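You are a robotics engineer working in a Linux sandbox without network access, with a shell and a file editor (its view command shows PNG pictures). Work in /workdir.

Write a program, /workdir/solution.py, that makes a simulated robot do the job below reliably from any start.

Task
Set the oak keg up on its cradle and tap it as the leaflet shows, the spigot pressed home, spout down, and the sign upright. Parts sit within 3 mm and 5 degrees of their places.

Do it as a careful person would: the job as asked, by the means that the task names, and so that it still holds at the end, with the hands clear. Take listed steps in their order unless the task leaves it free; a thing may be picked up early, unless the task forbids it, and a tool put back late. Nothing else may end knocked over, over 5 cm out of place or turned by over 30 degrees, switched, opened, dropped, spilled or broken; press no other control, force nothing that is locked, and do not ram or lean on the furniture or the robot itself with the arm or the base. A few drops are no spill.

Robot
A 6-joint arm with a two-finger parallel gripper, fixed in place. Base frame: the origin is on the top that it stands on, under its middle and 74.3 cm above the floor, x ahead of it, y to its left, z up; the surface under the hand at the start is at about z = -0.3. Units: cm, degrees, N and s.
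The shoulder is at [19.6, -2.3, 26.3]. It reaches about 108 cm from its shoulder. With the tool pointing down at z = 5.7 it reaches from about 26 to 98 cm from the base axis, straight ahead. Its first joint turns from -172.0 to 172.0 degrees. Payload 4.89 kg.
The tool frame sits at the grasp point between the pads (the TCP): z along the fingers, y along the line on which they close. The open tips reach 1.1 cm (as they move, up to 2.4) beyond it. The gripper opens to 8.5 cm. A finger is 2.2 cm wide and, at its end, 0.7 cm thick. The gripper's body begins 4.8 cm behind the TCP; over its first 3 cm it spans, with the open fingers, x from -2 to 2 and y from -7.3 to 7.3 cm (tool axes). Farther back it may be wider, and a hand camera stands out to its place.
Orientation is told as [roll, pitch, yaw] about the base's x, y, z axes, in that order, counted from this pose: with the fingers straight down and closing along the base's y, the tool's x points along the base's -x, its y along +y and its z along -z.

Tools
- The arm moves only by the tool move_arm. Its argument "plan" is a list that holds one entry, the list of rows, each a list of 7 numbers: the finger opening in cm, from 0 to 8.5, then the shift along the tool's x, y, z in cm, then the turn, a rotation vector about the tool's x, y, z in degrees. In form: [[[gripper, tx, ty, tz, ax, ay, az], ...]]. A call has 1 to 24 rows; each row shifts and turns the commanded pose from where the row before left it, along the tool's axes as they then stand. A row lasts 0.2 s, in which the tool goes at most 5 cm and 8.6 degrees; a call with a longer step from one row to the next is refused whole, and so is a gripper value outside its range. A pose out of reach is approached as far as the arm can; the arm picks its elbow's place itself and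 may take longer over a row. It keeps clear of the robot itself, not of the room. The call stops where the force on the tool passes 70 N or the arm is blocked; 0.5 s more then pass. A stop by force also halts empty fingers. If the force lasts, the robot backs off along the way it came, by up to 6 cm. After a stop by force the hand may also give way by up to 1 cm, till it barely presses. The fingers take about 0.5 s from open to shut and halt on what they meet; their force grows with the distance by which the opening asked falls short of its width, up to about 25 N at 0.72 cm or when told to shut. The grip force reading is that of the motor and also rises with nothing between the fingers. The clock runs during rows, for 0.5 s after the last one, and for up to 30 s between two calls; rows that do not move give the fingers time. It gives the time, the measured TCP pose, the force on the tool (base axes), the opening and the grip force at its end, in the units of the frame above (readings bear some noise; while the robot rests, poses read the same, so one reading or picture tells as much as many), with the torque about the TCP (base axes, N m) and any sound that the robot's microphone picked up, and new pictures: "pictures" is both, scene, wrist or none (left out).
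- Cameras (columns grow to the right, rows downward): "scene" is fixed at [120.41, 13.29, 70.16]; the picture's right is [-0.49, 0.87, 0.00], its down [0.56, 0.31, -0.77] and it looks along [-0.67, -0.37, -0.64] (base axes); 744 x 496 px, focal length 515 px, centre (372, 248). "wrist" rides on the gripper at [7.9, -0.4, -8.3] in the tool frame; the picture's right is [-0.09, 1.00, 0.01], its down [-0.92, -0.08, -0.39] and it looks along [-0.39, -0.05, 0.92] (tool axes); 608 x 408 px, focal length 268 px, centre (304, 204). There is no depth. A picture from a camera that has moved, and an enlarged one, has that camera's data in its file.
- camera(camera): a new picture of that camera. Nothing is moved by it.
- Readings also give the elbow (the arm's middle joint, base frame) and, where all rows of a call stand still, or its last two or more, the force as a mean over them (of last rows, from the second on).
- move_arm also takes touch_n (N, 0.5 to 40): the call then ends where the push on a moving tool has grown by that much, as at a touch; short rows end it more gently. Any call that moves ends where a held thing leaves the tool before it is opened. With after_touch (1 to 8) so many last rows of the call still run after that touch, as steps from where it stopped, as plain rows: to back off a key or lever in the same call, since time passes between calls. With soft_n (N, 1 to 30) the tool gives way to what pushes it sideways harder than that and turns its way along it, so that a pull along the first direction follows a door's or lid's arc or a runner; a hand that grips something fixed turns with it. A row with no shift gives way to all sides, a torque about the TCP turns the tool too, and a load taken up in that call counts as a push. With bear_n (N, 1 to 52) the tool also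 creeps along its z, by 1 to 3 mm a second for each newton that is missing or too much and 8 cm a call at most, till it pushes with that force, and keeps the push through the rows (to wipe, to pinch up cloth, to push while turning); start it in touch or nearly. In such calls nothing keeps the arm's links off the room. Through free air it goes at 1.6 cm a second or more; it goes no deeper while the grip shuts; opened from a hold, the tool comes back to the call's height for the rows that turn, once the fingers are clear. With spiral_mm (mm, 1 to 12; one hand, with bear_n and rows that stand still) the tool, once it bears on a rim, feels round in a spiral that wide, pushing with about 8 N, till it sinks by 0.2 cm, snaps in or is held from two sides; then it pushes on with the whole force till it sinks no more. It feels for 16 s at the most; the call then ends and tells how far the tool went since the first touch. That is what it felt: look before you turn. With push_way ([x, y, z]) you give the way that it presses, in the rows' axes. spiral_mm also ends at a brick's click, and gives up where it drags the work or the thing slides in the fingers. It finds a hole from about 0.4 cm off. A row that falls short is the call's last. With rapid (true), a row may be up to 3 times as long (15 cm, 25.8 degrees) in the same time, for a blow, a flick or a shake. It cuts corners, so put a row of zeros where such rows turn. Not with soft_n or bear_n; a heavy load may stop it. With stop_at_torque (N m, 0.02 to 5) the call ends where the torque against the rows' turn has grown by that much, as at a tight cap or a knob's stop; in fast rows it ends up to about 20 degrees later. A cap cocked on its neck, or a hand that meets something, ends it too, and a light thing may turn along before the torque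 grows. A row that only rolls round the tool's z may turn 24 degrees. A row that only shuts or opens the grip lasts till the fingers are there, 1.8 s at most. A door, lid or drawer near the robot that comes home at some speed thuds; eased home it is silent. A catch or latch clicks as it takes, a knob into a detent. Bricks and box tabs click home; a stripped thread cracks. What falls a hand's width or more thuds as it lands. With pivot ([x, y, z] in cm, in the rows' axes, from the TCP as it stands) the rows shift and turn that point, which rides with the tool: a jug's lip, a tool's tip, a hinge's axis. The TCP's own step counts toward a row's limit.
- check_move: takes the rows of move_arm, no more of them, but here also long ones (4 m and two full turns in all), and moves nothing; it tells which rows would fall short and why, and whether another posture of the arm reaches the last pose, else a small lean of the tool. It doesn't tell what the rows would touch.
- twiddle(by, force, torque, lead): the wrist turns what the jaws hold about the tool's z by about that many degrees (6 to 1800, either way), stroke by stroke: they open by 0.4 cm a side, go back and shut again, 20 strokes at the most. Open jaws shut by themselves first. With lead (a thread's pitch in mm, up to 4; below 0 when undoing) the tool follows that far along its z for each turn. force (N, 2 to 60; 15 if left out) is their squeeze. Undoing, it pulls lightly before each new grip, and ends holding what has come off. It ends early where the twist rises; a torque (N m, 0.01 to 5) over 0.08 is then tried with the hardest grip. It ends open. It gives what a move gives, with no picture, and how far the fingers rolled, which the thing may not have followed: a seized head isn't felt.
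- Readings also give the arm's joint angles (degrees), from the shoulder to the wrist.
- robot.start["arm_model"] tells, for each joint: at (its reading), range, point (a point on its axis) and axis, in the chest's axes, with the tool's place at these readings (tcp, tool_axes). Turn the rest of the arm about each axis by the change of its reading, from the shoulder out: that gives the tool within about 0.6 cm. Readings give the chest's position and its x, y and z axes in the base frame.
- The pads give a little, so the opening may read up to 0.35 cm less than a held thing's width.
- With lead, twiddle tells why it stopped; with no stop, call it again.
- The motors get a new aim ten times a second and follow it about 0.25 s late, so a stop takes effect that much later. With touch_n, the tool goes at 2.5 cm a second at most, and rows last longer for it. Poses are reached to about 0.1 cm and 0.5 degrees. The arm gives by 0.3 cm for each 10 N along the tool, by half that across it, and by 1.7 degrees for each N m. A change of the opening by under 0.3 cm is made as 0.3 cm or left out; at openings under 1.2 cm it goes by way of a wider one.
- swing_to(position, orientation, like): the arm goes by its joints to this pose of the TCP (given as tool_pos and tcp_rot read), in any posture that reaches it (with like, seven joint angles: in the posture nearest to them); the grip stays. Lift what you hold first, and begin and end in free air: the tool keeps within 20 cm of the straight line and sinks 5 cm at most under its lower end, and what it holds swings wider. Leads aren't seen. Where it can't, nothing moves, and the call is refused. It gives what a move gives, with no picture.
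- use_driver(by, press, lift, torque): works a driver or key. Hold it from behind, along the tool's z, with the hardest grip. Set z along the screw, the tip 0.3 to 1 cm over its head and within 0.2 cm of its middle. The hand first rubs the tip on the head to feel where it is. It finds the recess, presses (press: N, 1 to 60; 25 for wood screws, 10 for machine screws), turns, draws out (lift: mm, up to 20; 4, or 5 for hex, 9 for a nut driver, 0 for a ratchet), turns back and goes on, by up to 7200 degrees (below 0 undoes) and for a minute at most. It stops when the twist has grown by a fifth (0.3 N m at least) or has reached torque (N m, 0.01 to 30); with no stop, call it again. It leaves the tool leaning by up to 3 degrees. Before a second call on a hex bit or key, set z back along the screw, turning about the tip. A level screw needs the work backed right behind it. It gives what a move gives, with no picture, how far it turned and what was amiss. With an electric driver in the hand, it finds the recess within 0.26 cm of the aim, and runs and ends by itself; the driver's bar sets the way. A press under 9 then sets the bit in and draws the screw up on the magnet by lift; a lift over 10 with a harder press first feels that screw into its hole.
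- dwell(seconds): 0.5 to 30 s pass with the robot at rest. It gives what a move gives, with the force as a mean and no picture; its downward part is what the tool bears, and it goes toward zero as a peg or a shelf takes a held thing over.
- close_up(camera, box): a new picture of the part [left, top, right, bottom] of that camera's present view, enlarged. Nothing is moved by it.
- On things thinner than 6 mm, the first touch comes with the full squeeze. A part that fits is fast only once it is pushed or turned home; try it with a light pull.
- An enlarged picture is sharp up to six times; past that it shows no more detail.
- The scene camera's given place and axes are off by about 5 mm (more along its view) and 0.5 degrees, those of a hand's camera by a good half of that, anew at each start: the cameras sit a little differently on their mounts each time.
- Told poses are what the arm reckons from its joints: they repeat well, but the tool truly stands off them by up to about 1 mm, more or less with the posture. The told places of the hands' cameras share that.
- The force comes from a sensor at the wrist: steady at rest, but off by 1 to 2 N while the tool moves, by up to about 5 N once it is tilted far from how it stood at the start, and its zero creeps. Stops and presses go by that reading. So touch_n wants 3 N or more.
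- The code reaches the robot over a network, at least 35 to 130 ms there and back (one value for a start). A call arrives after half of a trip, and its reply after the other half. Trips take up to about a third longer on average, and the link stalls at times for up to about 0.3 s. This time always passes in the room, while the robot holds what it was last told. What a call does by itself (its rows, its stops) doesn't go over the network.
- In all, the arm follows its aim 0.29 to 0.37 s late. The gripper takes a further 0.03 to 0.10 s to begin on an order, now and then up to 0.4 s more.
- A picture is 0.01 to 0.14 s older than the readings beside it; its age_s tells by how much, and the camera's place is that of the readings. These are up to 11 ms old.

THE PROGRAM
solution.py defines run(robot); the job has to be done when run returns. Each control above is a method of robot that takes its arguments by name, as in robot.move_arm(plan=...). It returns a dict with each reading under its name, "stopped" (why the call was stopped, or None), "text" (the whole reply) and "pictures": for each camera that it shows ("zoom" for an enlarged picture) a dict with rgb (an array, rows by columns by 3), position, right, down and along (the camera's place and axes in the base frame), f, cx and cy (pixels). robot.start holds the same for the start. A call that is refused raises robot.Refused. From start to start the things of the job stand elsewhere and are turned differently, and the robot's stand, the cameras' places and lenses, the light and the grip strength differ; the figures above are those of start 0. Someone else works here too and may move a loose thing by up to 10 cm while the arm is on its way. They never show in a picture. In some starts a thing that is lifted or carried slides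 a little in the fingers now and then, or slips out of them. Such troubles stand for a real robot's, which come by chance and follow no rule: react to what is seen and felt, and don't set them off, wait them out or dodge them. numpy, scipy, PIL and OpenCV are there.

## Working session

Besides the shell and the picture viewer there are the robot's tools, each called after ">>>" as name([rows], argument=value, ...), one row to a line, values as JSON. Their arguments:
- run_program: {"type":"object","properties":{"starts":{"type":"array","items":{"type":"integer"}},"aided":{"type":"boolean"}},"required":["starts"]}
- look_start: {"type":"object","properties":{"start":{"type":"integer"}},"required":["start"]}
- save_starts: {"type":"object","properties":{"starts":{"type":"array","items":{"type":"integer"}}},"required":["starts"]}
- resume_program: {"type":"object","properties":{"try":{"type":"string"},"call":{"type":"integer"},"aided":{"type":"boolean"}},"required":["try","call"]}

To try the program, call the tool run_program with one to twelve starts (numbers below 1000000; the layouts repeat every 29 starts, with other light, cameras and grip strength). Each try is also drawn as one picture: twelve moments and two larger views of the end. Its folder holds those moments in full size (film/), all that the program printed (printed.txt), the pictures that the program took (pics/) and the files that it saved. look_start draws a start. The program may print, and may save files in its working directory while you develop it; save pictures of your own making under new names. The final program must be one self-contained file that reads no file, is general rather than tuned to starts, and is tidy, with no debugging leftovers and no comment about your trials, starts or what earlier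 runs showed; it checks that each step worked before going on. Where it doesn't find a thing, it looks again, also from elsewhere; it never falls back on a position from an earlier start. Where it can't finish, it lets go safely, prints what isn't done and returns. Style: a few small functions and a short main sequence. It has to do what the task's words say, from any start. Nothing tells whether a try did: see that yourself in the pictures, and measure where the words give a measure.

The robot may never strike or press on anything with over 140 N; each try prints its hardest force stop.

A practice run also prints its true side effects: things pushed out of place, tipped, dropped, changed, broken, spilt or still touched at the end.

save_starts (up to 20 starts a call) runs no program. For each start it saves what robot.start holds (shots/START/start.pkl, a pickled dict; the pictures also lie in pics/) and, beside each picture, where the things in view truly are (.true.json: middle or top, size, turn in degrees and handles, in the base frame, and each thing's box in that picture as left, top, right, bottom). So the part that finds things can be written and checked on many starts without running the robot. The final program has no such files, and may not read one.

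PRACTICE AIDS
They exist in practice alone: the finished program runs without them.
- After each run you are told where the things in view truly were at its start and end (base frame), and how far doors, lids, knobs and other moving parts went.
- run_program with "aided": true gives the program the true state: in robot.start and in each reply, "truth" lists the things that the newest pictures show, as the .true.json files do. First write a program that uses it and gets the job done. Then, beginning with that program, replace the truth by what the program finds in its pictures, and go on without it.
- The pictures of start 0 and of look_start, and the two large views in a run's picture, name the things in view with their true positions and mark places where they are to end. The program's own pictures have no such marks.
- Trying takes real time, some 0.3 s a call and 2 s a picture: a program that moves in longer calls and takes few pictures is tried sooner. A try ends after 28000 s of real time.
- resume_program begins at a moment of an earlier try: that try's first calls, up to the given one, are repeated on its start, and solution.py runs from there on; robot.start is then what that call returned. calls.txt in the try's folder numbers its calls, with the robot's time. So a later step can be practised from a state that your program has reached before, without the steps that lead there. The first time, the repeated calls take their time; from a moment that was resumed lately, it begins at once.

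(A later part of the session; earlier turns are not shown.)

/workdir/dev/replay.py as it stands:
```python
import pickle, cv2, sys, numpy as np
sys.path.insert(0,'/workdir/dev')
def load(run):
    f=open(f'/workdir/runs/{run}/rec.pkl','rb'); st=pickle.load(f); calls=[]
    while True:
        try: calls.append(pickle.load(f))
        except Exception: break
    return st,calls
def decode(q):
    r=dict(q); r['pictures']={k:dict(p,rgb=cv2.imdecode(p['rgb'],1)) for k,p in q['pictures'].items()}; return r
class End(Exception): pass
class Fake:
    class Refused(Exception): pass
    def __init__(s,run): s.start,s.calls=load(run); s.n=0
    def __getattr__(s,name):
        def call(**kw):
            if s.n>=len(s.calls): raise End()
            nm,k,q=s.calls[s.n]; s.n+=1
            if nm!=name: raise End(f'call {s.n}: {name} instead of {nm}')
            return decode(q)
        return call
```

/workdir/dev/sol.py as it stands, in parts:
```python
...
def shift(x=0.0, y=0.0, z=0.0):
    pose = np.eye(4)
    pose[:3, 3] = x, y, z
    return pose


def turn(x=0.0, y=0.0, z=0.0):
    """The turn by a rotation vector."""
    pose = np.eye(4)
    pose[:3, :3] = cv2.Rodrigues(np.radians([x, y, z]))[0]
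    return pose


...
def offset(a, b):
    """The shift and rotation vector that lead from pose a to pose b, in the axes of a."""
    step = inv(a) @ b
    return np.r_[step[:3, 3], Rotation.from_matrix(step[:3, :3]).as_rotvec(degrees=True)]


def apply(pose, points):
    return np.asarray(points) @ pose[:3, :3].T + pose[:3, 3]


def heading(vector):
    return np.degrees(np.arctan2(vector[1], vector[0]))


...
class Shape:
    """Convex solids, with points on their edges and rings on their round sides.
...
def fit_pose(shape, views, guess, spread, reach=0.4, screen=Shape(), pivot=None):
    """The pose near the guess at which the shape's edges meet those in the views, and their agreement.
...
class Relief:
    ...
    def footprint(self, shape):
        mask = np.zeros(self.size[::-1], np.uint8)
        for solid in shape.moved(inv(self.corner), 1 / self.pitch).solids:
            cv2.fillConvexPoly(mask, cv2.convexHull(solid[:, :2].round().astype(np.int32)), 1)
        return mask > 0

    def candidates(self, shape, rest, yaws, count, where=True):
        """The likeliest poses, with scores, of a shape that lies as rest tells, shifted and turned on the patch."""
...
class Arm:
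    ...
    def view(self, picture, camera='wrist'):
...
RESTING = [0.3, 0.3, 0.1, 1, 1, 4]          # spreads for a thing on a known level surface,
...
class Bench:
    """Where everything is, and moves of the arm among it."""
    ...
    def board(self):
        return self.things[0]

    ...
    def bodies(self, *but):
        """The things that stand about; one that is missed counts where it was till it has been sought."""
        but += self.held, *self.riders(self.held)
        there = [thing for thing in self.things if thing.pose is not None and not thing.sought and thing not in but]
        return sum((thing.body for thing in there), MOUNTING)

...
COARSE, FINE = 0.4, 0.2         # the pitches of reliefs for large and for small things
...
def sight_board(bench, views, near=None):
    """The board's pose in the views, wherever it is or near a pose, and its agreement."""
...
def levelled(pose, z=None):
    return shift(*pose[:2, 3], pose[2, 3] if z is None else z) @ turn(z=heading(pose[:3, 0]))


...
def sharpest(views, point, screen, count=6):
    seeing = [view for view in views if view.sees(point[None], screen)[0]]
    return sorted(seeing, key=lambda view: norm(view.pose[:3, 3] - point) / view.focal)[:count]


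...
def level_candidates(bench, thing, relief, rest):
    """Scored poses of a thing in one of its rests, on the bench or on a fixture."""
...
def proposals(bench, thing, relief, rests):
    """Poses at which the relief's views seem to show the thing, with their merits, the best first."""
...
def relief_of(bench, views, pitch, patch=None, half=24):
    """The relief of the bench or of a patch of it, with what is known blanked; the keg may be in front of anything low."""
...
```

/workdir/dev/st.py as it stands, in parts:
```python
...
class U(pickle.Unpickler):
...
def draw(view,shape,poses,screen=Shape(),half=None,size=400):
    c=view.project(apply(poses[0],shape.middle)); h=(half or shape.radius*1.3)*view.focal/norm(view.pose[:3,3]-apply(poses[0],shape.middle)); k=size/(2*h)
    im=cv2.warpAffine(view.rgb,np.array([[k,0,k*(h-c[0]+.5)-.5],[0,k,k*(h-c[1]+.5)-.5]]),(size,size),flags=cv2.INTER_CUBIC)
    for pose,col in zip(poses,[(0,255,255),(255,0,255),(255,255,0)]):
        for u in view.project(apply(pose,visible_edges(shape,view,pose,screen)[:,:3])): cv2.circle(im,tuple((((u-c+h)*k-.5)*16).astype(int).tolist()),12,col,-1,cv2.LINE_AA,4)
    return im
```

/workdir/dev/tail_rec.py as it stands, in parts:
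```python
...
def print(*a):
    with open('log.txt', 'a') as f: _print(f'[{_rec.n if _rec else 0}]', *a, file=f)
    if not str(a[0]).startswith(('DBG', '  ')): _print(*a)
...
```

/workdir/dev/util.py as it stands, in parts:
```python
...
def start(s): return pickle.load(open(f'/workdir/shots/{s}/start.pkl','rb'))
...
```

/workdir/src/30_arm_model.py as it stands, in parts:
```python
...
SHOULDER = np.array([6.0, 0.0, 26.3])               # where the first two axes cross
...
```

```bash
cd /workdir && cat > tmp/g2.py <<'EOF'
from st import *
b,thing,guesses,wide,r=U(open('tmp/ex_177.pkl','rb')).load()
true=shift(48.5,-17,2.1)@turn(z=70)@shift(*-thing.shape.middle)
thing.pose=None
print('in board',apply(inv(b.board.pose),true[:3,3]),'level',b.level,b.board.floors,b.scale)
V=sharpest(wide,true[:3,3],Shape(),6)
p,a=fit_pose(thing.shape,V,true,RESTING,0.4,b.bodies(thing)); print(a,offset(true,p))
cv2.imwrite('tmp/a.png',np.vstack([np.hstack([draw(v,thing.shape,[p],b.bodies(thing),half=5,size=380) for v in V[i:i+3]]) for i in (0,3)])[...,::-1])
relief=relief_of(b,wide,FINE)
sup=[o for o in b.things if o.floors and o.known]
for z in b.board.floors:
    print(z,[(round(float(s),2),apply(q,thing.shape.middle).round(1),round(heading(q[:3,0]))) for s,q in relief.candidates(thing.shape,shift(z=z)@thing.rests[0],np.arange(0,180,9.2),4,relief.footprint(b.board.body))])
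print([(round(float(s),2),apply(inv(b.top)@q,thing.shape.middle).round(1)) for s,q in level_candidates(b,thing,relief,thing.rests[0])])
print([(round(float(s),3),apply(inv(b.top)@q,thing.shape.middle).round(1)) for s,q in proposals(b,thing,relief,thing.rests[:1])[::2]])
EOF
./P tmp/g2.py
```

```text
in board [ 4.28 -4.21 -0.81] level -0.5405631712293105 [np.float64(0.756854138620545), np.float64(1.51370827724109)] 0.9460676732756812
0.5721575743852455 [ 0.09  0.    0.11 -0.43  0.16  0.65]
0.756854138620545 [(0.42, array([ 48.6, -17. ,   2.2]), -118), (0.4, array([58.1, -7.8,  2.2]), -173), (0.36, array([59.1, -7.4,  2.2]), -173), (0.36, array([ 45.3, -19.4,   2.2]), 2)]
1.51370827724109 [(0.37, array([ 48.2, -16.8,   2.9]), -118), (0.37, array([57.9, -7.8,  2.9]), -173), (0.36, array([ 45.7, -19.4,   2.9]), -173), (0.34, array([ 60.2, -16.8,   2.9]), -173)]
[(0.54, array([62.4, -1.2,  1.9])), (0.48, array([32. , 38.8,  1.9])), (0.48, array([-52. ,  38.8,   1.9])), (0.53, array([62.4, -2.2,  1.9])), (0.46, array([-62.8, -19.4,   1.9])), (0.45, array([62. , 33.4,  1.9])), (0.45, array([-63. ,  -8.8,   1.9])), (0.44, array([-63. , -13. ,   1.9]))]
[(0.087, array([-63.5,  -8.7,   1.9])), (0.083, array([31.6, 39. ,  1.9])), (0.057, array([-53.3,  39.2,   2. ])), (0.043, array([62.1, 33.4,  2. ])), (0.041, array([-62.7, -19.1,   2.3])), (0.022, array([62.4, -1.3,  1.9])), (0.019, array([-63. , -12.9,   1.9])), (0.019, array([62.4, -2.3,  1.9]))]
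```

View /workdir/tmp/a.png

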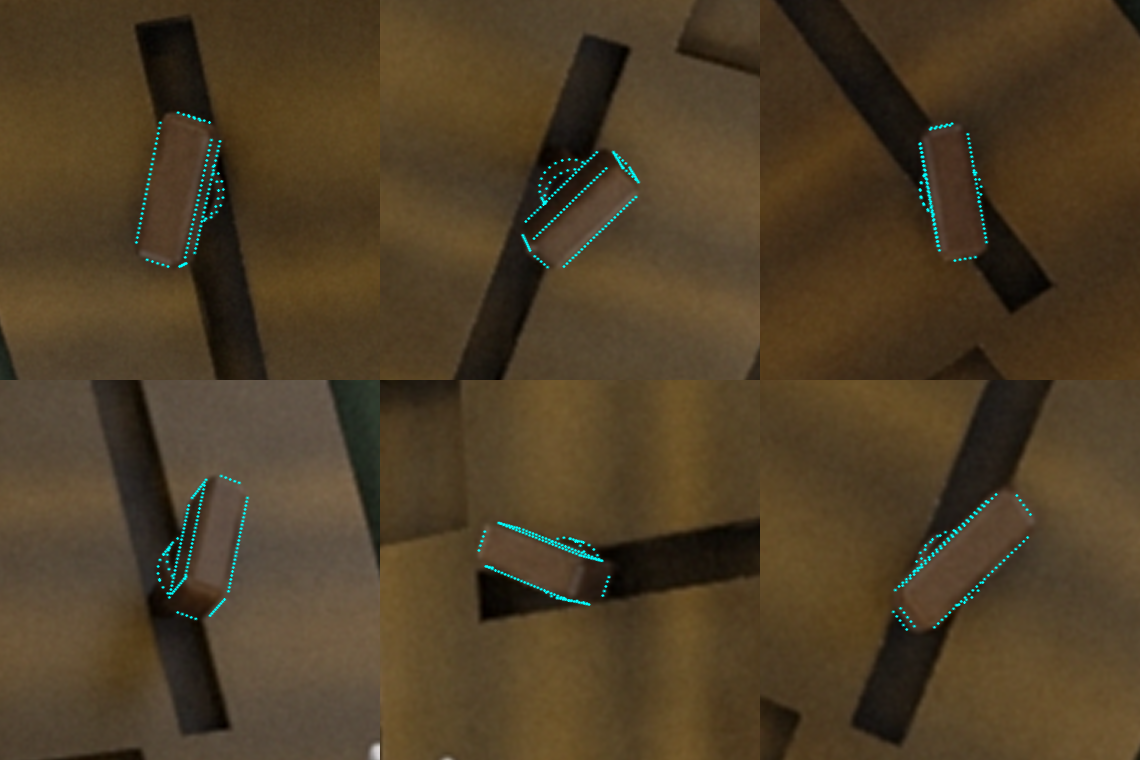

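>>> save_starts(starts=[5110,5111,5112,5113,5114,5115,5116,5117,5118,5119,5120,5121,5122,5123,5124,5125,5126,5127,5128,5129])

```text
shots/5110: start.pkl, pics/000_scene.true.json, pics/000_wrist.true.json
shots/5111: start.pkl, pics/000_scene.true.json, pics/000_wrist.true.json
shots/5112: start.pkl, pics/000_scene.true.json, pics/000_wrist.true.json
shots/5113: start.pkl, pics/000_scene.true.json, pics/000_wrist.true.json
shots/5114: start.pkl, pics/000_scene.true.json, pics/000_wrist.true.json
shots/5115: start.pkl, pics/000_scene.true.json, pics/000_wrist.true.json
shots/5116: start.pkl, pics/000_scene.true.json, pics/000_wrist.true.json
shots/5117: start.pkl, pics/000_scene.true.json, pics/000_wrist.true.json
shots/5118: start.pkl, pics/000_scene.true.json, pics/000_wrist.true.json
shots/5119: start.pkl, pics/000_scene.true.json, pics/000_wrist.true.json
shots/5120: start.pkl, pics/000_scene.true.json, pics/000_wrist.true.json
shots/5121: start.pkl, pics/000_scene.true.json, pics/000_wrist.true.json
shots/5122: start.pkl, pics/000_scene.true.json, pics/000_wrist.true.json
shots/5123: start.pkl, pics/000_scene.true.json, pics/000_wrist.true.json
shots/5124: start.pkl, pics/000_scene.true.json, pics/000_wrist.true.json
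shots/5125: start.pkl, pics/000_scene.true.json, pics/000_wrist.true.json
shots/5126: start.pkl, pics/000_scene.true.json, pics/000_wrist.true.json
shots/5127: start.pkl, pics/000_scene.true.json, pics/000_wrist.true.json
shots/5128: start.pkl, pics/000_scene.true.json, pics/000_wrist.true.json
shots/5129: start.pkl, pics/000_scene.true.json, pics/000_wrist.true.json
```

```bash
cd /workdir && cat dev/bench_survey.py; ls shots/5110 shots/5110/pics; du -sh shots/5110
```

```text
# ranks of the true places among the proposals of the survey
from st import *
from util import truth
import re, time
NAMES={'rail':'rail','saddle':'saddle','spigot':'wooden spigot','dish':'dish','bung':'bung','peg':'peg','sign':'sign','handle':'handle'}
def survey_of(run):
    log=open(f'/workdir/runs/{run}/log.txt').read()
    num=lambda w:[int(x) for x in re.findall(r'\[(\d+)\] DBG '+w,log)]
    first=min(glob.glob(f'/workdir/runs/{run}/state_*'),key=lambda f:int(f.split('_')[-2]))
    b=state(first.split('runs/')[1]); s,calls=load(run)
    for t in b.things:
        if t.name != 'leaflet': t.__dict__.update({k: v for k, v in Thing(t.name, b.scale).__dict__.items() if k not in t.__dict__ or k in ('shape', 'grips', 'rests')})
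    a,d=num('calib')[:2]; fl=num('leaflet')[0]; c=max(n for n in num('found keg')+num('opening') if n<d)
    V=views_of(b,calls,a+1,fl)+views_of(b,calls,6,a)[-6:]+views_of(b,calls,c+1,d)[-2:]
    return b,V,calls,log
if __name__=='__main__':
  for run in sys.argv[1:]:
    b,V,calls,log=survey_of(run); T=truth(int(run.split('start')[1])); all_=b.things
    b.things=[t for t in all_ if t.name in('board','leaflet','keg','chock')]; rest=[t for t in all_ if t not in b.things]
    out=[]
    for t in rest:
        if t.name in('rack','dish'): relief=relief_of(b,V,FINE)
        new=Thing(t.name,b.scale); b.things.append(new)
        f=proposals(b,new,relief,new.rests[:1])
        cs=[u['centre'] for u in T if NAMES.get(t.name,'??') in u['name']] or ([t.middle] if t.known else [b.named('sign')[0].middle if 0 else [u['centre'] for u in T if 'sign' in u['name']][0]])
        ok=[any(norm((apply(p,new.shape.middle)-c)[:2])<1 for c in cs) for m,p in f]
        good=max([m for (m,p),o in zip(f,ok) if o],default=0); bad=max([m for (m,p),o in zip(f,ok) if not o],default=0)
        out.append(f'{t.name[:3]}{good:.2f}/{bad:.2f}'.replace('0.','.')+'!'*int(good<1.5*bad))
        b.things[-1]=t
    print(run,*out,flush=True)
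shots/5110:
pics
start.pkl

shots/5110/pics:
000_scene.json
000_scene.png
000_scene.true.json
000_wrist.json
000_wrist.png
000_wrist.true.json
2.7M	shots/5110
```

>>> save_starts(starts=[5130,5131,5132,5133,5134,5135,5136,5137,5138,5139,5140,5141,5142,5143,5144,5145,5146,5147,5148,5149])

```text
shots/5130: start.pkl, pics/000_scene.true.json, pics/000_wrist.true.json
shots/5131: start.pkl, pics/000_scene.true.json, pics/000_wrist.true.json
shots/5132: start.pkl, pics/000_scene.true.json, pics/000_wrist.true.json
shots/5133: start.pkl, pics/000_scene.true.json, pics/000_wrist.true.json
shots/5134: start.pkl, pics/000_scene.true.json, pics/000_wrist.true.json
shots/5135: start.pkl, pics/000_scene.true.json, pics/000_wrist.true.json
shots/5136: start.pkl, pics/000_scene.true.json, pics/000_wrist.true.json
shots/5137: start.pkl, pics/000_scene.true.json, pics/000_wrist.true.json
shots/5138: start.pkl, pics/000_scene.true.json, pics/000_wrist.true.json
shots/5139: start.pkl, pics/000_scene.true.json, pics/000_wrist.true.json
shots/5140: start.pkl, pics/000_scene.true.json, pics/000_wrist.true.json
shots/5141: start.pkl, pics/000_scene.true.json, pics/000_wrist.true.json
shots/5142: start.pkl, pics/000_scene.true.json, pics/000_wrist.true.json
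shots/5143: start.pkl, pics/000_scene.true.json, pics/000_wrist.true.json
shots/5144: start.pkl, pics/000_scene.true.json, pics/000_wrist.true.json
shots/5145: start.pkl, pics/000_scene.true.json, pics/000_wrist.true.json
shots/5146: start.pkl, pics/000_scene.true.json, pics/000_wrist.true.json
shots/5147: start.pkl, pics/000_scene.true.json, pics/000_wrist.true.json
shots/5148: start.pkl, pics/000_scene.true.json, pics/000_wrist.true.json
shots/5149: start.pkl, pics/000_scene.true.json, pics/000_wrist.true.json
```

>>> save_starts(starts=[5150,5151,5152,5153,5154,5155,5156,5157,5158,5159,5160,5161,5162,5163,5164,5165,5166,5167,5168,5169])

```text
shots/5150: start.pkl, pics/000_scene.true.json, pics/000_wrist.true.json
shots/5151: start.pkl, pics/000_scene.true.json, pics/000_wrist.true.json
shots/5152: start.pkl, pics/000_scene.true.json, pics/000_wrist.true.json
shots/5153: start.pkl, pics/000_scene.true.json, pics/000_wrist.true.json
shots/5154: start.pkl, pics/000_scene.true.json, pics/000_wrist.true.json
shots/5155: start.pkl, pics/000_scene.true.json, pics/000_wrist.true.json
shots/5156: start.pkl, pics/000_scene.true.json, pics/000_wrist.true.json
shots/5157: start.pkl, pics/000_scene.true.json, pics/000_wrist.true.json
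shots/5158: start.pkl, pics/000_scene.true.json, pics/000_wrist.true.json
shots/5159: start.pkl, pics/000_scene.true.json, pics/000_wrist.true.json
shots/5160: start.pkl, pics/000_scene.true.json, pics/000_wrist.true.json
shots/5161: start.pkl, pics/000_scene.true.json, pics/000_wrist.true.json
shots/5162: start.pkl, pics/000_scene.true.json, pics/000_wrist.true.json
shots/5163: start.pkl, pics/000_scene.true.json, pics/000_wrist.true.json
shots/5164: start.pkl, pics/000_scene.true.json, pics/000_wrist.true.json
shots/5165: start.pkl, pics/000_scene.true.json, pics/000_wrist.true.json
shots/5166: start.pkl, pics/000_scene.true.json, pics/000_wrist.true.json
shots/5167: start.pkl, pics/000_scene.true.json, pics/000_wrist.true.json
shots/5168: start.pkl, pics/000_scene.true.json, pics/000_wrist.true.json
shots/5169: start.pkl, pics/000_scene.true.json, pics/000_wrist.true.json
```

>>> save_starts(starts=[5170,5171,5172,5173,5174,5175,5176,5177,5178,5179,5180,5181,5182,5183,5184,5185,5186,5187,5188,5189])

```text
shots/5170: start.pkl, pics/000_scene.true.json, pics/000_wrist.true.json
shots/5171: start.pkl, pics/000_scene.true.json, pics/000_wrist.true.json
shots/5172: start.pkl, pics/000_scene.true.json, pics/000_wrist.true.json
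shots/5173: start.pkl, pics/000_scene.true.json, pics/000_wrist.true.json
shots/5174: start.pkl, pics/000_scene.true.json, pics/000_wrist.true.json
shots/5175: start.pkl, pics/000_scene.true.json, pics/000_wrist.true.json
shots/5176: start.pkl, pics/000_scene.true.json, pics/000_wrist.true.json
shots/5177: start.pkl, pics/000_scene.true.json, pics/000_wrist.true.json
shots/5178: start.pkl, pics/000_scene.true.json, pics/000_wrist.true.json
shots/5179: start.pkl, pics/000_scene.true.json, pics/000_wrist.true.json
shots/5180: start.pkl, pics/000_scene.true.json, pics/000_wrist.true.json
shots/5181: start.pkl, pics/000_scene.true.json, pics/000_wrist.true.json
shots/5182: start.pkl, pics/000_scene.true.json, pics/000_wrist.true.json
shots/5183: start.pkl, pics/000_scene.true.json, pics/000_wrist.true.json
shots/5184: start.pkl, pics/000_scene.true.json, pics/000_wrist.true.json
shots/5185: start.pkl, pics/000_scene.true.json, pics/000_wrist.true.json
shots/5186: start.pkl, pics/000_scene.true.json, pics/000_wrist.true.json
shots/5187: start.pkl, pics/000_scene.true.json, pics/000_wrist.true.json
shots/5188: start.pkl, pics/000_scene.true.json, pics/000_wrist.true.json
shots/5189: start.pkl, pics/000_scene.true.json, pics/000_wrist.true.json
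```

```bash
cd /workdir && cat > dev/odd_starts.py <<'EOF'
# lists saved starts with parts on fixtures, tilted or far off; and the parts' range in the board frame
from st import *
import os,json
class R: pass
P=[]; N=0; boards=pickle.load(open('tmp/boards.pkl','rb')) if os.path.exists('tmp/boards.pkl') else {}
for n in sorted(int(s) for s in os.listdir('/workdir/shots') if s.isdigit()):
    if n not in boards:
        r=R(); r.start=pickle.load(open(f'/workdir/shots/{n}/start.pkl','rb')); b=Bench(r)
        boards[n]=sight_board(b,[b.arm.view(r.start['pictures']['scene'],'scene')])
    pose,agreed=boards[n]; N+=1
    T={(t['name'],*t['centre']):t for c in('scene','wrist') for t in json.load(open(f'shots/{n}/pics/000_{c}.true.json'))['things']}
    T=[t for t in T.values() if any(w in t['name'] for w in 'cradle spigot bung vent drip chalk oak'.split())]
    low=min(t['foot_top_z'][0] for t in T); odd=[]
    for t in T:
        w=t['name'].split()[-1]; up=t['foot_top_z'][0]-low; reach=norm(np.array(t['centre'][:2])-SHOULDER[:2])
        if agreed>0.6: P.append(apply(inv(levelled(pose)),t['centre']))
        if up>0.65 and w!='spigot' or up>1.4 or 8<t['tilt']<80 or reach>100: odd.append(f"{w} up{up:.1f} t{t['tilt']} r{reach:.0f}")
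    if odd or agreed<0.6: print(n,n%29,*odd,'' if agreed>0.6 else f'board {agreed:.2f}',end=' | ')
pickle.dump(boards,open('tmp/boards.pkl','wb'))
print('\n',N,np.min(P,0),np.max(P,0))
EOF
./P dev/odd_starts.py
```

```text
0 0 bung up1.5 t0 r46  | 3 3 bung up0.0 t0 r101  | 4 4 handle up0.8 t0 r46  | 5 5 keg up0.6 t92 r102 dish up0.0 t0 r101  | 6 6 sign up1.5 t0 r38  | 10 10 saddle up0.0 t0 r103  | 14 14 dish up0.0 t0 r100  | 16 16 bung up0.0 t0 r104  | 39 10 saddle up0.0 t0 r103  | 2900 0 bung up1.5 t0 r46  | 2903 3 bung up0.0 t0 r101  | 2904 4 handle up0.8 t0 r46  | 2905 5 keg up0.6 t92 r102 dish up0.0 t0 r101  | 2906 6 sign up1.5 t0 r38  | 2910 10 saddle up0.0 t0 r103  | 2914 14 dish up0.0 t0 r100  | 2916 16 bung up0.0 t0 r104  | 2920 20 keg up0.6 t92 r100 bung up0.8 t0 r74  | 2923 23 peg up1.5 t0 r58  | 2925 25 saddle up0.0 t0 r101  | 2926 26 board 0.44 | 2932 3 bung up0.0 t0 r101  | 2935 6 sign up1.5 t0 r38  | 2954 25 saddle up0.0 t0 r101  | 2961 3 bung up0.0 t0 r101  | 2964 6 sign up1.5 t0 r38  | 2983 25 saddle up0.0 t0 r101  | 2990 3 bung up0.0 t0 r101  | 2993 6 sign up1.5 t0 r38  | 3012 25 saddle up0.0 t0 r101  | 3022 6 sign up1.5 t0 r38  | 3033 17 board 0.27 | 5110 6 sign up1.5 t0 r38  | 5114 10 saddle up0.0 t0 r103  | 5118 14 dish up0.0 t0 r100  | 5120 16 bung up0.0 t0 r104  | 5124 20 keg up0.6 t92 r100 bung up0.8 t0 r74  | 5127 23 peg up1.5 t0 r58  | 5129 25 saddle up0.0 t0 r101  | 5133 0 bung up1.5 t0 r46  | 5136 3 bung up0.0 t0 r101  | 5137 4 handle up0.8 t0 r46  | 5138 5 keg up0.6 t92 r102 dish up0.0 t0 r101  | 5139 6 sign up1.5 t0 r38  | 5141 8 board 0.33 | 5143 10 saddle up0.0 t0 r103  | 5147 14 dish up0.0 t0 r100  | 5149 16 bung up0.0 t0 r104  | 5153 20 keg up0.6 t92 r100 bung up0.8 t0 r74  | 5156 23 peg up1.5 t0 r58  | 5158 25 saddle up0.0 t0 r101  | 5162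 0 bung up1.5 t0 r46  | 5165 3 bung up0.0 t0 r101  | 5166 4 handle up0.8 t0 r46  | 5167 5 keg up0.6 t92 r102 dish up0.0 t0 r101  | 5168 6 sign up1.5 t0 r38  | 5172 10 saddle up0.0 t0 r103  | 5176 14 dish up0.0 t0 r100  | 5178 16 bung up0.0 t0 r104  | 5182 20 keg up0.6 t92 r100 bung up0.8 t0 r74  | 5185 23 peg up1.5 t0 r58  | 5187 25 saddle up0.0 t0 r101  | 
 163 [-53.42 -28.4   -4.18] [50.63 30.76 10.92]
```

```bash
cd /workdir && ls && ls src dev tmp | head -150 && wc src/* && cat build.sh && cat dev/cfg.json
```

```text
L
P
S
build.sh
dev
pics
runs
shots
solution.py
src
src_v1
src_v2
src_v3
src_v4
src_v5
src_v6
start0
tmp
dev:
base0.py
bench_drops.py
bench_hold.py
bench_leaf.py
bench_routes.py
bench_scene.py
bench_survey.py
bias.py
c12.pkl
calls.py
cfg.json
chk.py
chk2.py
chk3.py
crop.py
draw.py
e1.py
e2.py
e3.py
e4.py
e5.py
e6.py
e7.py
e8.py
e9.py
ed.py
jams.py
m1.pkl
m12b.pkl
meas.py
mkdrops.py
mont.py
nogrip.py
odd_starts.py
outlook_test.py
p1.py
p_drops.py
p_feel.py
p_kegs.py
p_leaf.py
p_slips.py
p_unfit.py
pics.py
plan_all.py
plan_falls.py
plot.py
replay.py
rerun.py
scene_err.py
slides.py
sol.py
sol_old.py
st.py
start_test.py
steps.py
surv.py
t1.py
t2.py
t3.py
t4.py
t5.py
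t6.py
t7.py
t8.py
t9.py
tail_rec.py
to_spigot.py
track.py
unused.py
util.py
xp_head.py

src:
10_geometry.py
20_kit.py
30_arm_model.py
40_vision.py
50_arm.py
60_bench.py
70_finding.py
75_planning.py
80_handling.py
90_main.py

tmp:
021_start10_spigot.pkl
021_start1_spigot.pkl
30_old.py
S.pkl
S2.pkl
a.png
b.png
b419.pkl
before.txt
boards.pkl
c1.py
c2.py
c3.py
c4.py
c5.py
c6.py
c7.py
cal.pkl
chk.pkl
col.py
d.py
drops
e.py
e1.py
e2.py
e3.py
e_fb.py
e_h.py
e_mh.py
e_mh2.py
ex_177.pkl
ex_185.pkl
ex_192.pkl
ex_200.pkl
f1.py
f2.py
f3.py
final_v1.py
g1.py
g2.py
h.py
h1.pkl
h2.pkl
h3.py
k.py
near.py
o.py
o1
o1.txt
o2
o2.txt
old
old_mh.py
p1.txt
p2.txt
p_k.py
pa_new.txt
pa_old.txt
q.py
q1.py
q10.py
q2.py
q3.py
q4.py
   234   1303   9660 src/10_geometry.py
   171   1271   9242 src/20_kit.py
   171   1279   9157 src/30_arm_model.py
   294   2029  16750 src/40_vision.py
   130    629   6029 src/50_arm.py
   165   1173   8955 src/60_bench.py
   386   2647  21736 src/70_finding.py
   175   1224   9318 src/75_planning.py
   277   1700  13792 src/80_handling.py
   110    606   4885 src/90_main.py
  2113  13861 109524 total
#!/bin/bash
# build.sh: dev build with recorder;  build.sh final: clean build
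cd /workdir; cat src/*.py > dev/sol.py
if [ "$1" = final ]; then grep -v "print('DBG" dev/sol.py > solution.py; else cat dev/sol.py dev/tail_rec.py > solution.py; fi
python3 -c "import ast;ast.parse(open('/workdir/solution.py').read())"
{"most":1700}
```

```bash
cd /workdir && cat src/70_finding.py
```

```text
# ---------------------------------------------------------------- finding things

COARSE, FINE = 0.4, 0.2         # the pitches of reliefs for large and for small things

# From where the board is measured: azimuth from the robot's side, slant, height, and roll of the wrist.
HIGH_STATIONS = [(0, 0, 42, 0), (0, 0, 42, 120), (100, 35, 42, 90), (0, 40, 42, 0), (-100, 35, 42, -90), (180, 20, 42, -120)]
LOW_STATIONS = [(0, 15, 22, -100), (0, 0, 22, 60)]

# Things whose ends differ by an opening alone: its rim, the way that it faces, and the move that swaps the ends.
OPENINGS = {'keg': (TAP_HOLE, (0, -1, 0), turn(z=180)), 'dish': (DISH_RIM, UP, shift(*DISH_RIM.middle) @ turn(x=180))}


def sight_board(bench, views, near=None):
    """The board's pose in the views, wherever it is or near a pose, and its agreement."""
    shape = KINDS['board'].shape.moved(scale=bench.scale)
    if near is None:
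        found = Relief(views, shift(45), 60, 100, 0.5).candidates(shape, shift(z=1), range(0, 360, 3), 4)
    else:
        relief = Relief(views, near, 20, 22, 0.25)
        found = [one for z in np.arange(-4, 4.1, 0.5) for one in relief.candidates(shape, shift(z=z), (-2, -1, 0, 1, 2), 1)]
    spread, reach = ([1, 1, 0.5, 0.1, 0.1, 2], 0.8) if near is None else ([1, 1, 1, 1, 1, 1], 0.4)
    fits = [fit_pose(shape, views, pose, spread, reach) for _, pose in sorted(found, key=lambda one: -one[0])[:4]]
    return max(fits, key=lambda fit: fit[1], default=(None, 0))


def levelled(pose, z=None):
    return shift(*pose[:2, 3], pose[2, 3] if z is None else z) @ turn(z=heading(pose[:3, 0]))


def outlooks(bench):
    """Views by both cameras: from where the arm is, then with the hand drawn in near the base, looking out all round."""
    here = heading(bench.arm.aim[:3, 3] - SHOULDER)
    for azimuth in [None, here] + sorted(range(-90, 91, 45), key=lambda other: abs(other - here)):
        if azimuth is None or bench.face(SHOULDER * [1, 1, 0] + 45 * slanted(azimuth, 90), slanted(azimuth, -8), 58):
            yield from (bench.arm.look(camera=camera) for camera in ('scene', 'wrist'))


def find_board(bench):
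    """Find the board roughly: one view proposes its pose, and another from above confirms it."""
    bench.things = []
    for view in outlooks(bench):
        pose, agreed = sight_board(bench, [view])
        if agreed > LIKELY:
            bench.things = [Thing('board', bench.scale, levelled(pose, 1))]
            if bench.face(bench.board.pose[:3, 3], distance=43):
                pose, agreed = sight_board(bench, [bench.arm.look()], bench.board.pose)
                if agreed > 0.55:
                    bench.board.pose = levelled(pose, 1)
                    return
            bench.things = []
    raise Trouble('the board was not found')


def calibrate(bench, stations, earlier=()):
    """Measure the board's pose, the kit's size, the hand camera's mount and the joints' zeros; return the sightings."""
    rough, arm, sightings = bench.board.pose, bench.arm, list(earlier)
    corners = grid((-11, 11), (-15, 10), [0]).reshape(-1, 3)
    middle, front = apply(rough, corners.mean(0)), heading(SHOULDER - rough[:3, 3])
    for azimuth, slant, height, roll in stations:
        if bench.face(middle, slanted(front + azimuth, slant), height / np.cos(np.radians(slant)), roll):
            view = arm.look(apply(rough, corners))
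            pose, agreed = sight_board(bench, [view], rough)
            if agreed > 0.55:
                sightings.append((view, apply(inv(view.pose) @ pose, corners * bench.scale)))
    if len(sightings) < 4:
        raise Trouble('the board could not be measured')

    def misses(x):
        board = apply(rough @ shift(*x[:3]) @ turn(z=x[3]), corners * (bench.scale + x[4]))
        pairs = [(apply(inv(arm.eye(view, nudge(x[5:11]), x[11:])), board), seen) for view, seen in sightings]
        angles = np.ravel([a[:, :2] / a[:, 2:] - b[:, :2] / b[:, 2:] for a, b in pairs])
        return np.r_[angles / 0.001, x[5:11] / 0.5, x[11:] / 0.04]

    x = least_squares(misses, np.zeros(15), loss='soft_l1').x
    print('DBG calib', len(sightings), x.round(3), np.abs(misses(x)).max(), bench.scale + x[4])
    bench.scale += x[4]
    bench.things[0] = Thing('board', bench.scale, rough @ shift(*x[:3]) @ turn(z=x[3]))
    arm.adjust(nudge(x[5:11]), x[11:])
    return sightings


def calibrate_scene(bench, views):
    """Measure how the scene camera sits, by its views of the board."""
    board, told, screen, best = bench.board, views[0].told, bench.bodies(bench.board), SURE
    for aside in sorted(itertools.product(np.linspace(-3.5, 3.5, 11), repeat=2), key=norm):
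        pose, agreed = fit_pose(board.shape, views, shift(*told[:3, :2] @ aside) @ board.pose, [0.5] * 6, 0.6, screen)
        if agreed > LIKELY:
            pose, agreed = fit_pose(board.shape, views, pose, [0.5] * 6, 0.4, screen)
        if agreed > best:
            print('DBG scene', offset(board.pose, pose).round(2), round(agreed, 2), np.round(aside, 1))
            bench.arm.mounts['scene'], best = inv(told) @ board.pose @ inv(pose) @ told, agreed
            bench.scene_doubt = 0.12 if best > 0.85 else 0.3
        if best > 0.92:
            return


def fly_over(bench, side=UP):
    """Views of the whole bench."""
    spots = [(x, y) for y, xs in ((-14, (-44, -22, 0, 22, 44)), (14, (44, 22, 0, -22, -44))) for x in xs]
    views = []
    for x, y in spots:
        spot = bench.top @ shift(x, y)
        if bench.face(spot[:3, 3], side, 43 / side[2]):
            views += [bench.arm.look(), bench.arm.look(apply(spot, circle(14, 0).edges[:, :3]))]
    return views


def sharpest(views, point, screen, count=6):
    seeing = [view for view in views if view.sees(point[None], screen)[0]]
    return sorted(seeing, key=lambda view: norm(view.pose[:3, 3] - point) / view.focal)[:count]


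def could_rest(bench, thing, pose):
    """Whether in that pose the thing would lie on the bench or on something else, and neither inside of the other.
    A light part counts only if the thing's views still show it: it may have been knocked away."""
    def clashes(other):
        depth = min(thing.shape.gap(apply(inv(pose) @ other.pose, other.shape.skin), 1), other.body.gap(middle, 1))
        return depth < -0.35 and fit_pose(other.shape, thing.views, other.pose, UNMOVED, 0.2)[1] > 0.3

    skin, middle = apply(pose, thing.shape.skin), apply(pose, [thing.shape.middle])
    light = [other for other in bench.loose() if other is not thing and other.name not in OPENINGS]
    height = skin[:, 2].min() - bench.level
    return (height > -0.5 and min(height, bench.bodies(thing).gap(skin, 1)) < 0.9 and not any(map(clashes, light))
            and bench.bodies(thing, *light, *bench.named('dish')).gap(middle, 1) > -0.35)


def distinct(thing, found, count):
    """The fittest of the scored poses that differ from each other."""
    scores, poses = [], []
    for score, pose in sorted(found, key=lambda one: -one[0]):
        if all(norm(thing.likeness(pose, other) - other) > 0.7 for other in poses):
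            scores.append(score)
            poses.append(pose)
    middles = np.reshape([apply(pose, thing.shape.middle) for pose in poses], (-1, 3))
    return [(scores[i], poses[i]) for i in fittest(np.array(scores), middles, count)]


def level_candidates(bench, thing, relief, rest):
    """Scored poses of a thing in one of its rests, on the bench or on a fixture."""
    supports = [other for other in bench.things if other.floors and other.known]
    floors = [(0, ~relief.footprint(sum((support.body for support in supports), Shape())))]
    floors += [(z, relief.footprint(support.body)) for support in supports for z in support.floors if thing.grips]
    step, upright = min(15, np.degrees(2.2 * relief.pitch / thing.shape.radius)), rest[2, 2] > 0.99
    yaws = np.arange(0, (thing.repeat or 1) if abs(rest[2, 2]) > 0.99 else 360, step)
    found = [one for z, where in floors if where.any() and (upright or z in (0, bench.board.floors[-1]))
             for one in relief.candidates(thing.shape, shift(z=z) @ rest, yaws, 25, where)]
    others = bench.bodies(thing, *supports)
    found = [(score, pose) for score, pose in found if others.gap(apply(pose, thing.shape.skin), 1) > -0.35]
    return distinct(thing, found, 8 if upright else 4)


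def proposals(bench, thing, relief, rests):
    """Poses at which the relief's views seem to show the thing, with their merits, the best first."""
    found = [(0.6, pose, UNMOVED) for pose in bench.holder_seats(thing)]
    found += [(*one, RESTING) for rest in rests for one in level_candidates(bench, thing, relief, rest)]
    if len(rests) > 1 and max(relief.size) < 300:       # a patch can be searched in all attitudes
        found += [(*one, FREE) for one in distinct(thing, tumbled(thing.shape, relief), 20)]
    screen, others, fits = bench.bodies(thing), bench.bodies(thing, *[one for one in bench.things if one.floors]), []
    for score, pose, spread in found:
        views = sharpest(relief.views, apply(pose, thing.shape.middle), others)
        fitted, agreed = fit_pose(thing.shape, views, pose, spread, 0.4, screen)
        fits += [(score * agreed ** 2, one) for one in (fitted, pose)]
    return sorted(fits, key=lambda fit: -fit[0])


def close_ups(bench, things):
    """A view of each thing from where the camera is; over the board, they are set right by the board's edges."""
    board, views = bench.board, [bench.arm.look(thing.body.corners) for thing in things]
    pose, agreed = board.pose, 0
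    if bench.over_board(things[0]):
        pose, agreed = fit_pose(board.shape, [bench.arm.look(board.body.corners)], board.pose, [0.07, 0.07, 0.03, 0, 0, 0.1],
                                0.25, bench.bodies(board))
        print('DBG   register', offset(board.pose, pose).round(2), round(agreed, 2))
    for view in views:
        view.pose, view.doubt = board.pose @ inv(pose) @ view.pose if agreed > LIKELY else view.pose, 0.06
    return views


def look_closely(bench, things):
    """Give each of the things its views from two sides of the first, other ones each time."""
    first, seen = things[0], []
    front, heights = heading(SHOULDER - first.middle) + 35 * first.looks, first.body.corners[:, 2]
    crown = np.r_[first.middle[:2], heights.max() - 0.3 * np.ptp(heights)]
    screen = bench.bodies(first, *bench.riders(first))
    for azimuth in 50, -50, 140, -140:
        if len(seen) < 2 and bench.face(crown, slanted(front + azimuth, 38), 19 + first.shape.radius, screen=screen):
            seen.append(close_ups(bench, things))
    for number, thing in enumerate(things):
        thing.views = [views[number] for views in seen]


def find_neck(bench, keg):
    """The keg's pose, rolled about its axis to where its neck shows, from its sides if need be."""
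    neck, screen = NECK.moved(scale=bench.scale) + Shape(keg.shape.solids[:1]), bench.bodies(keg)
    pose, agreed = refit(keg.shape, keg.views, keg.pose, FREE, screen)

    def rolled(roll):
        return fit_pose(neck, keg.views, pose @ turn(y=roll), [0.1, 0.05, 0.05, 0.2, 3, 0.2], 0.4, screen, pose @ turn(y=roll))

    print('DBG   neck', round(agreed, 2), round(rolled(0)[1], 2))
    if agreed < DOUBTFUL or rolled(0)[1] > LIKELY:
        return pose
    for side in 90, -90:
        if bench.face(pose[:3, 3], slanted(heading(pose[:3, 1]) + side, 55), 34):
            keg.views += close_ups(bench, [keg])
    print('DBG   necks', [(roll, round(float(rolled(roll)[1]), 2)) for roll in range(0, 360, 5) if rolled(roll)[1] > 0.3])
    return max(map(rolled, range(0, 360, 5)), key=lambda fit: fit[1])[0]


def inspect(bench, thing, others=()):
    """Measure a thing's pose from close by, and check on that occasion that other things have stayed put."""
    look_closely(bench, [thing, *others])
    for other in others:
        pose, agreed = fit_pose(other.shape, other.views, other.pose, FITTED, 0.3, bench.bodies(other))
        print('DBG   also', other.name, offset(other.pose, pose).round(2), round(agreed, 2))
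        moved = norm(apply(pose - other.pose, other.shape.middle)) > 0.25 or angle(pose[:3, 2], other.pose[:3, 2]) > 4
        other.known = agreed > DOUBTFUL and not moved
        other.pose = pose if other.known and agreed > SURE else other.pose
    guess = find_neck(bench, thing) if thing.name == 'keg' else thing.pose
    pose, agreed = refit(thing.shape, thing.views, guess, FREE, bench.bodies(thing))
    print('DBG   seen', thing.name, offset(thing.pose, pose).round(2), round(agreed, 2))
    thing.known = agreed > (LIKELY if norm(apply(pose - thing.pose, thing.shape.middle)) < 0.7 else SURE)
    thing.pose, thing.looks = (pose, 0) if thing.known else (thing.pose, thing.looks + 1)
    return thing.known


def find_opening(bench, thing, rim, facing, swap):
    """Turn the thing's pose end for end if its opening is at the other end."""
    rim = rim.moved(scale=bench.scale)

    def shows(pose):
        outward = pose[:3, :3] @ facing
        if outward[2] < -0.7 or not bench.face(apply(pose, rim.middle), outward + 0.3 * UP, 26):
            return 0.3
        view = bench.arm.look(apply(pose, rim.corners))
        return refit(rim, [view], pose, [0.1, 0.1, 0.1, 0, 0, 0], bench.bodies(thing))[1]

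    agreed = shows(thing.pose)
    print('DBG opening', agreed)
    if agreed < LIKELY and shows(thing.pose @ swap) > agreed + 0.1:
        thing.pose = thing.pose @ swap


def find_top_edge(sign):
    """Note the lettering of the standing sign; later, turn its pose over if the lettering is upside down."""
    middle = shift(*sign.shape.middle)
    view = min(sign.views, key=lambda view: abs(abs(angle(view.pose[:3, 3] - sign.middle, sign.pose[:3, 1]) - 90) - 90))
    side = np.sign((view.pose[:3, 3] - sign.middle) @ sign.pose[:3, 1])
    points = grid(side * np.linspace(-2.4, 2.4, 48), [0.3 * side], np.linspace(-1.5, 1.5, 30))[:, 0]
    letters = cv2.blur(read(view.tones, view.project(apply(sign.pose @ middle, points))).sum(2), (3, 3))
    if sign.lettering is None:
        sign.lettering = letters - letters[::-1, ::-1]
    if (letters * sign.lettering).sum() < 0:
        sign.pose = sign.pose @ middle @ turn(y=180) @ inv(middle)


def examine(bench, thing, guesses, wide_views):
    """Look closely at one spot; return the agreement, pose and views of the guess or other pose that fits best."""
    def best_of(guesses, spread):
        fits = [fit_pose(thing.shape, thing.views, guess, spread, 0.4, bench.bodies(thing)) for guess in guesses]
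        fits = [(agreed - 0.03 * (tilt(pose) > 20), pose) for pose, agreed in fits if could_rest(bench, thing, pose)]
        return max(fits, key=lambda fit: fit[0], default=(0, thing.pose))

    thing.pose = guesses[0]
    look_closely(bench, [thing])
    agreed, pose = best_of([find_neck(bench, thing)] if thing.name == 'keg' else guesses, RESTING)
    print('DBG found', thing.name, [len(guesses)], round(agreed, 2), apply(pose, thing.shape.middle).round(2), round(tilt(pose), 1))
    if agreed < SURE and thing.grips and thing.views:
        views = thing.views + sharpest(wide_views, thing.middle, Shape(), 3)
        relief = relief_of(bench, views, 0.06 + 0.015 * thing.shape.radius, thing.middle, 3 + thing.shape.radius)
        other = best_of([pose for _, pose in distinct(thing, tumbled(thing.shape, relief), 20)], FREE)
        print('DBG tumbled', thing.name, round(other[0], 2), apply(other[1], thing.shape.middle).round(2), round(tilt(other[1]), 1))
        agreed, pose = other if other[0] > max(agreed, LIKELY) + 0.05 else (agreed, pose)
    return agreed, pose, thing.views


def find(bench, thing, relief, rests):
    """Go through the proposals for a thing till a close look confirms one; those at one spot share that look."""
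    last, seen = thing.pose, []
    found = proposals(bench, thing, relief, rests)
    left = [pose for merit, pose in found[:24] if merit > max(0.03, 0.4 * found[0][0])]
    while left and len(seen) < 4 and all(agreed < SURE for agreed, *_ in seen):
        here = np.array([norm(apply(pose - left[0], thing.shape.middle)) < 2 for pose in left])
        seen.append(examine(bench, thing, list(itertools.compress(left, here)), relief.views))
        left = list(itertools.compress(left, ~here))
    agreed, pose, thing.views = max(seen, key=lambda one: one[0], default=(0, None, []))
    thing.known = agreed > LIKELY
    thing.pose = pose if thing.known else last
    if thing.known and thing.name in OPENINGS:
        find_opening(bench, thing, *OPENINGS[thing.name])
    if thing.known and thing.name == 'sign':
        find_top_edge(thing)
    if thing.known and any(norm(apply(seat - pose, thing.shape.middle)) < 0.6 for seat in bench.holder_seats(thing)):
        thing.home = thing.pose
    return thing.known


def look_around(bench, point, first):
    """Views of the bench round a point, from above and from three sides."""
    spot, views = shift(*point[:2], bench.level), []
    for side in [UP] + [slanted(first + azimuth, 28) for azimuth in (0, 120, 240)]:
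        if bench.face(spot[:3, 3], side, 38):
            views += [bench.arm.look(), bench.arm.look(apply(spot, circle(12, 0).edges[:, :3]))]
    return views


def relief_of(bench, views, pitch, patch=None, half=24):
    """The relief of the bench or of a patch of it, with what is known blanked; the keg may be in front of anything low."""
    known = [thing for thing in bench.things if thing.known and (pitch < COARSE or thing.name == 'leaflet')]
    screen = sum((Shape(edges=thing.body.edges) if thing.floors else thing.body for thing in known), MOUNTING + TRUNK)
    if patch is None:
        return Relief(views, bench.top, *BENCH_HALF, pitch, screen)
    return Relief(views, shift(*patch[:2], bench.level), half, half, pitch, screen)


def new_reliefs(bench, pitch, spots=(), rounds=3):
    """Reliefs from new views, round the spots and all over the bench, in each round from other sides."""
    front = heading(-bench.top[:3, 1])
    for azimuth in (0, 70, -70)[:rounds]:
        for spot in spots:
            yield relief_of(bench, look_around(bench, spot, front + azimuth), pitch, spot)
        yield relief_of(bench, fly_over(bench, slanted(front + azimuth, 25)), pitch)


def find_again(bench, thing, rests, rounds=3):
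    """Search for a thing where it was last or else on the fixtures, and all over the bench; tell whether it was found."""
    headroom, seen = bench.headroom, thing.pose is not None
    spots = [thing.middle] if seen else [one.middle for one in bench.things if one.floors and one.known and thing.grips]

    def still_there():
        return seen and inspect(bench, thing)

    try:
        bench.keep_above(max(headroom, np.ptp(thing.shape.corners[:, 2]) + 4))
        reliefs = new_reliefs(bench, COARSE if thing.name == 'keg' else FINE, spots, rounds)
        return still_there() or any(find(bench, thing, relief, rests) or still_there() for relief in reliefs)
    finally:
        bench.headroom = headroom


def find_leaflet(bench):
    """The leaflet, which is the tallest thing on the bench and has a size of its own, by views from the front."""
    front, views = heading(-bench.top[:3, 1]), []
    for outlooks, askew in ([(-10, -25), (10, 25)], 30), ([(-25, 10), (25, -10)], 60), ([(-40, -30), (0, 0), (40, 30)], 180):
        for x, azimuth in outlooks:
            if bench.face(apply(bench.top, [x, WALL_Y - 12, TALLEST / 2]), slanted(front + azimuth, 35), 55):
                views.append(bench.arm.look())
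        relief, fits = relief_of(bench, views, COARSE), []
        for leaflet in [Thing('leaflet', size) for size in np.linspace(0.93, 1.01, 7)]:
            for score, guess in relief.candidates(leaflet.shape, np.eye(4), np.arange(-askew, askew, 1.5), 4):
                pose, agreed = fit_pose(leaflet.shape, views, guess, RESTING)
                fits.append((score * agreed ** 2, agreed, leaflet, pose))
        _, agreed, leaflet, pose = max(fits, key=lambda fit: fit[0], default=(0, 0, None, None))
        print('DBG leaflet', len(views), round(agreed, 2), round(leaflet.shape.corners[:, 0].max() / 20.9, 2), apply(pose, leaflet.shape.middle).round(1))
        if agreed > (SURE if askew < 180 else LIKELY):
            leaflet.pose, leaflet.known = pose, True
            return leaflet
    raise Trouble('the leaflet was not found')


def survey(bench):
    """Find everything on the bench: first the board, then what is tall, then the rest."""
    bench.keep_above(TALLEST)
    find_board(bench)
    sightings = calibrate(bench, HIGH_STATIONS)
    bench.things.append(find_leaflet(bench))
    views = fly_over(bench)
    from_afar = bench.arm.look(bench.board.body.corners, 'scene')
    bench.headroom, keg, on_chock = 16, Thing('keg', bench.scale), [shift(z=CHOCK_Z * bench.scale)]
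    bench.things.append(keg)
    if not find(bench, keg, relief_of(bench, views, COARSE), on_chock) and not find_again(bench, keg, on_chock):
        raise GiveUp('the keg was not found')
    bench.things.append(Thing('chock', bench.scale, levelled(keg.pose, bench.level)))
    bench.headroom, keg.home = 8, keg.pose
    views += [view for view, _ in calibrate(bench, LOW_STATIONS, sightings)]
    for view in views:
        view.pose = bench.arm.eye(view, bench.arm.mounts['wrist'], bench.arm.zeros)
    for names in ('rack', 'rail', 'rail', 'saddle', 'saddle', 'stand', 'spigot', 'sign'), ('dish', 'bung', 'peg', 'handle'):
        relief = relief_of(bench, views, FINE)
        for name in names:
            bench.things.append(Thing(name, bench.scale))
            find(bench, bench.things[-1], relief, bench.things[-1].rests[:1])
    calibrate_scene(bench, [from_afar, bench.arm.look(bench.board.body.corners, 'scene')])
    bench.headroom = 0
```

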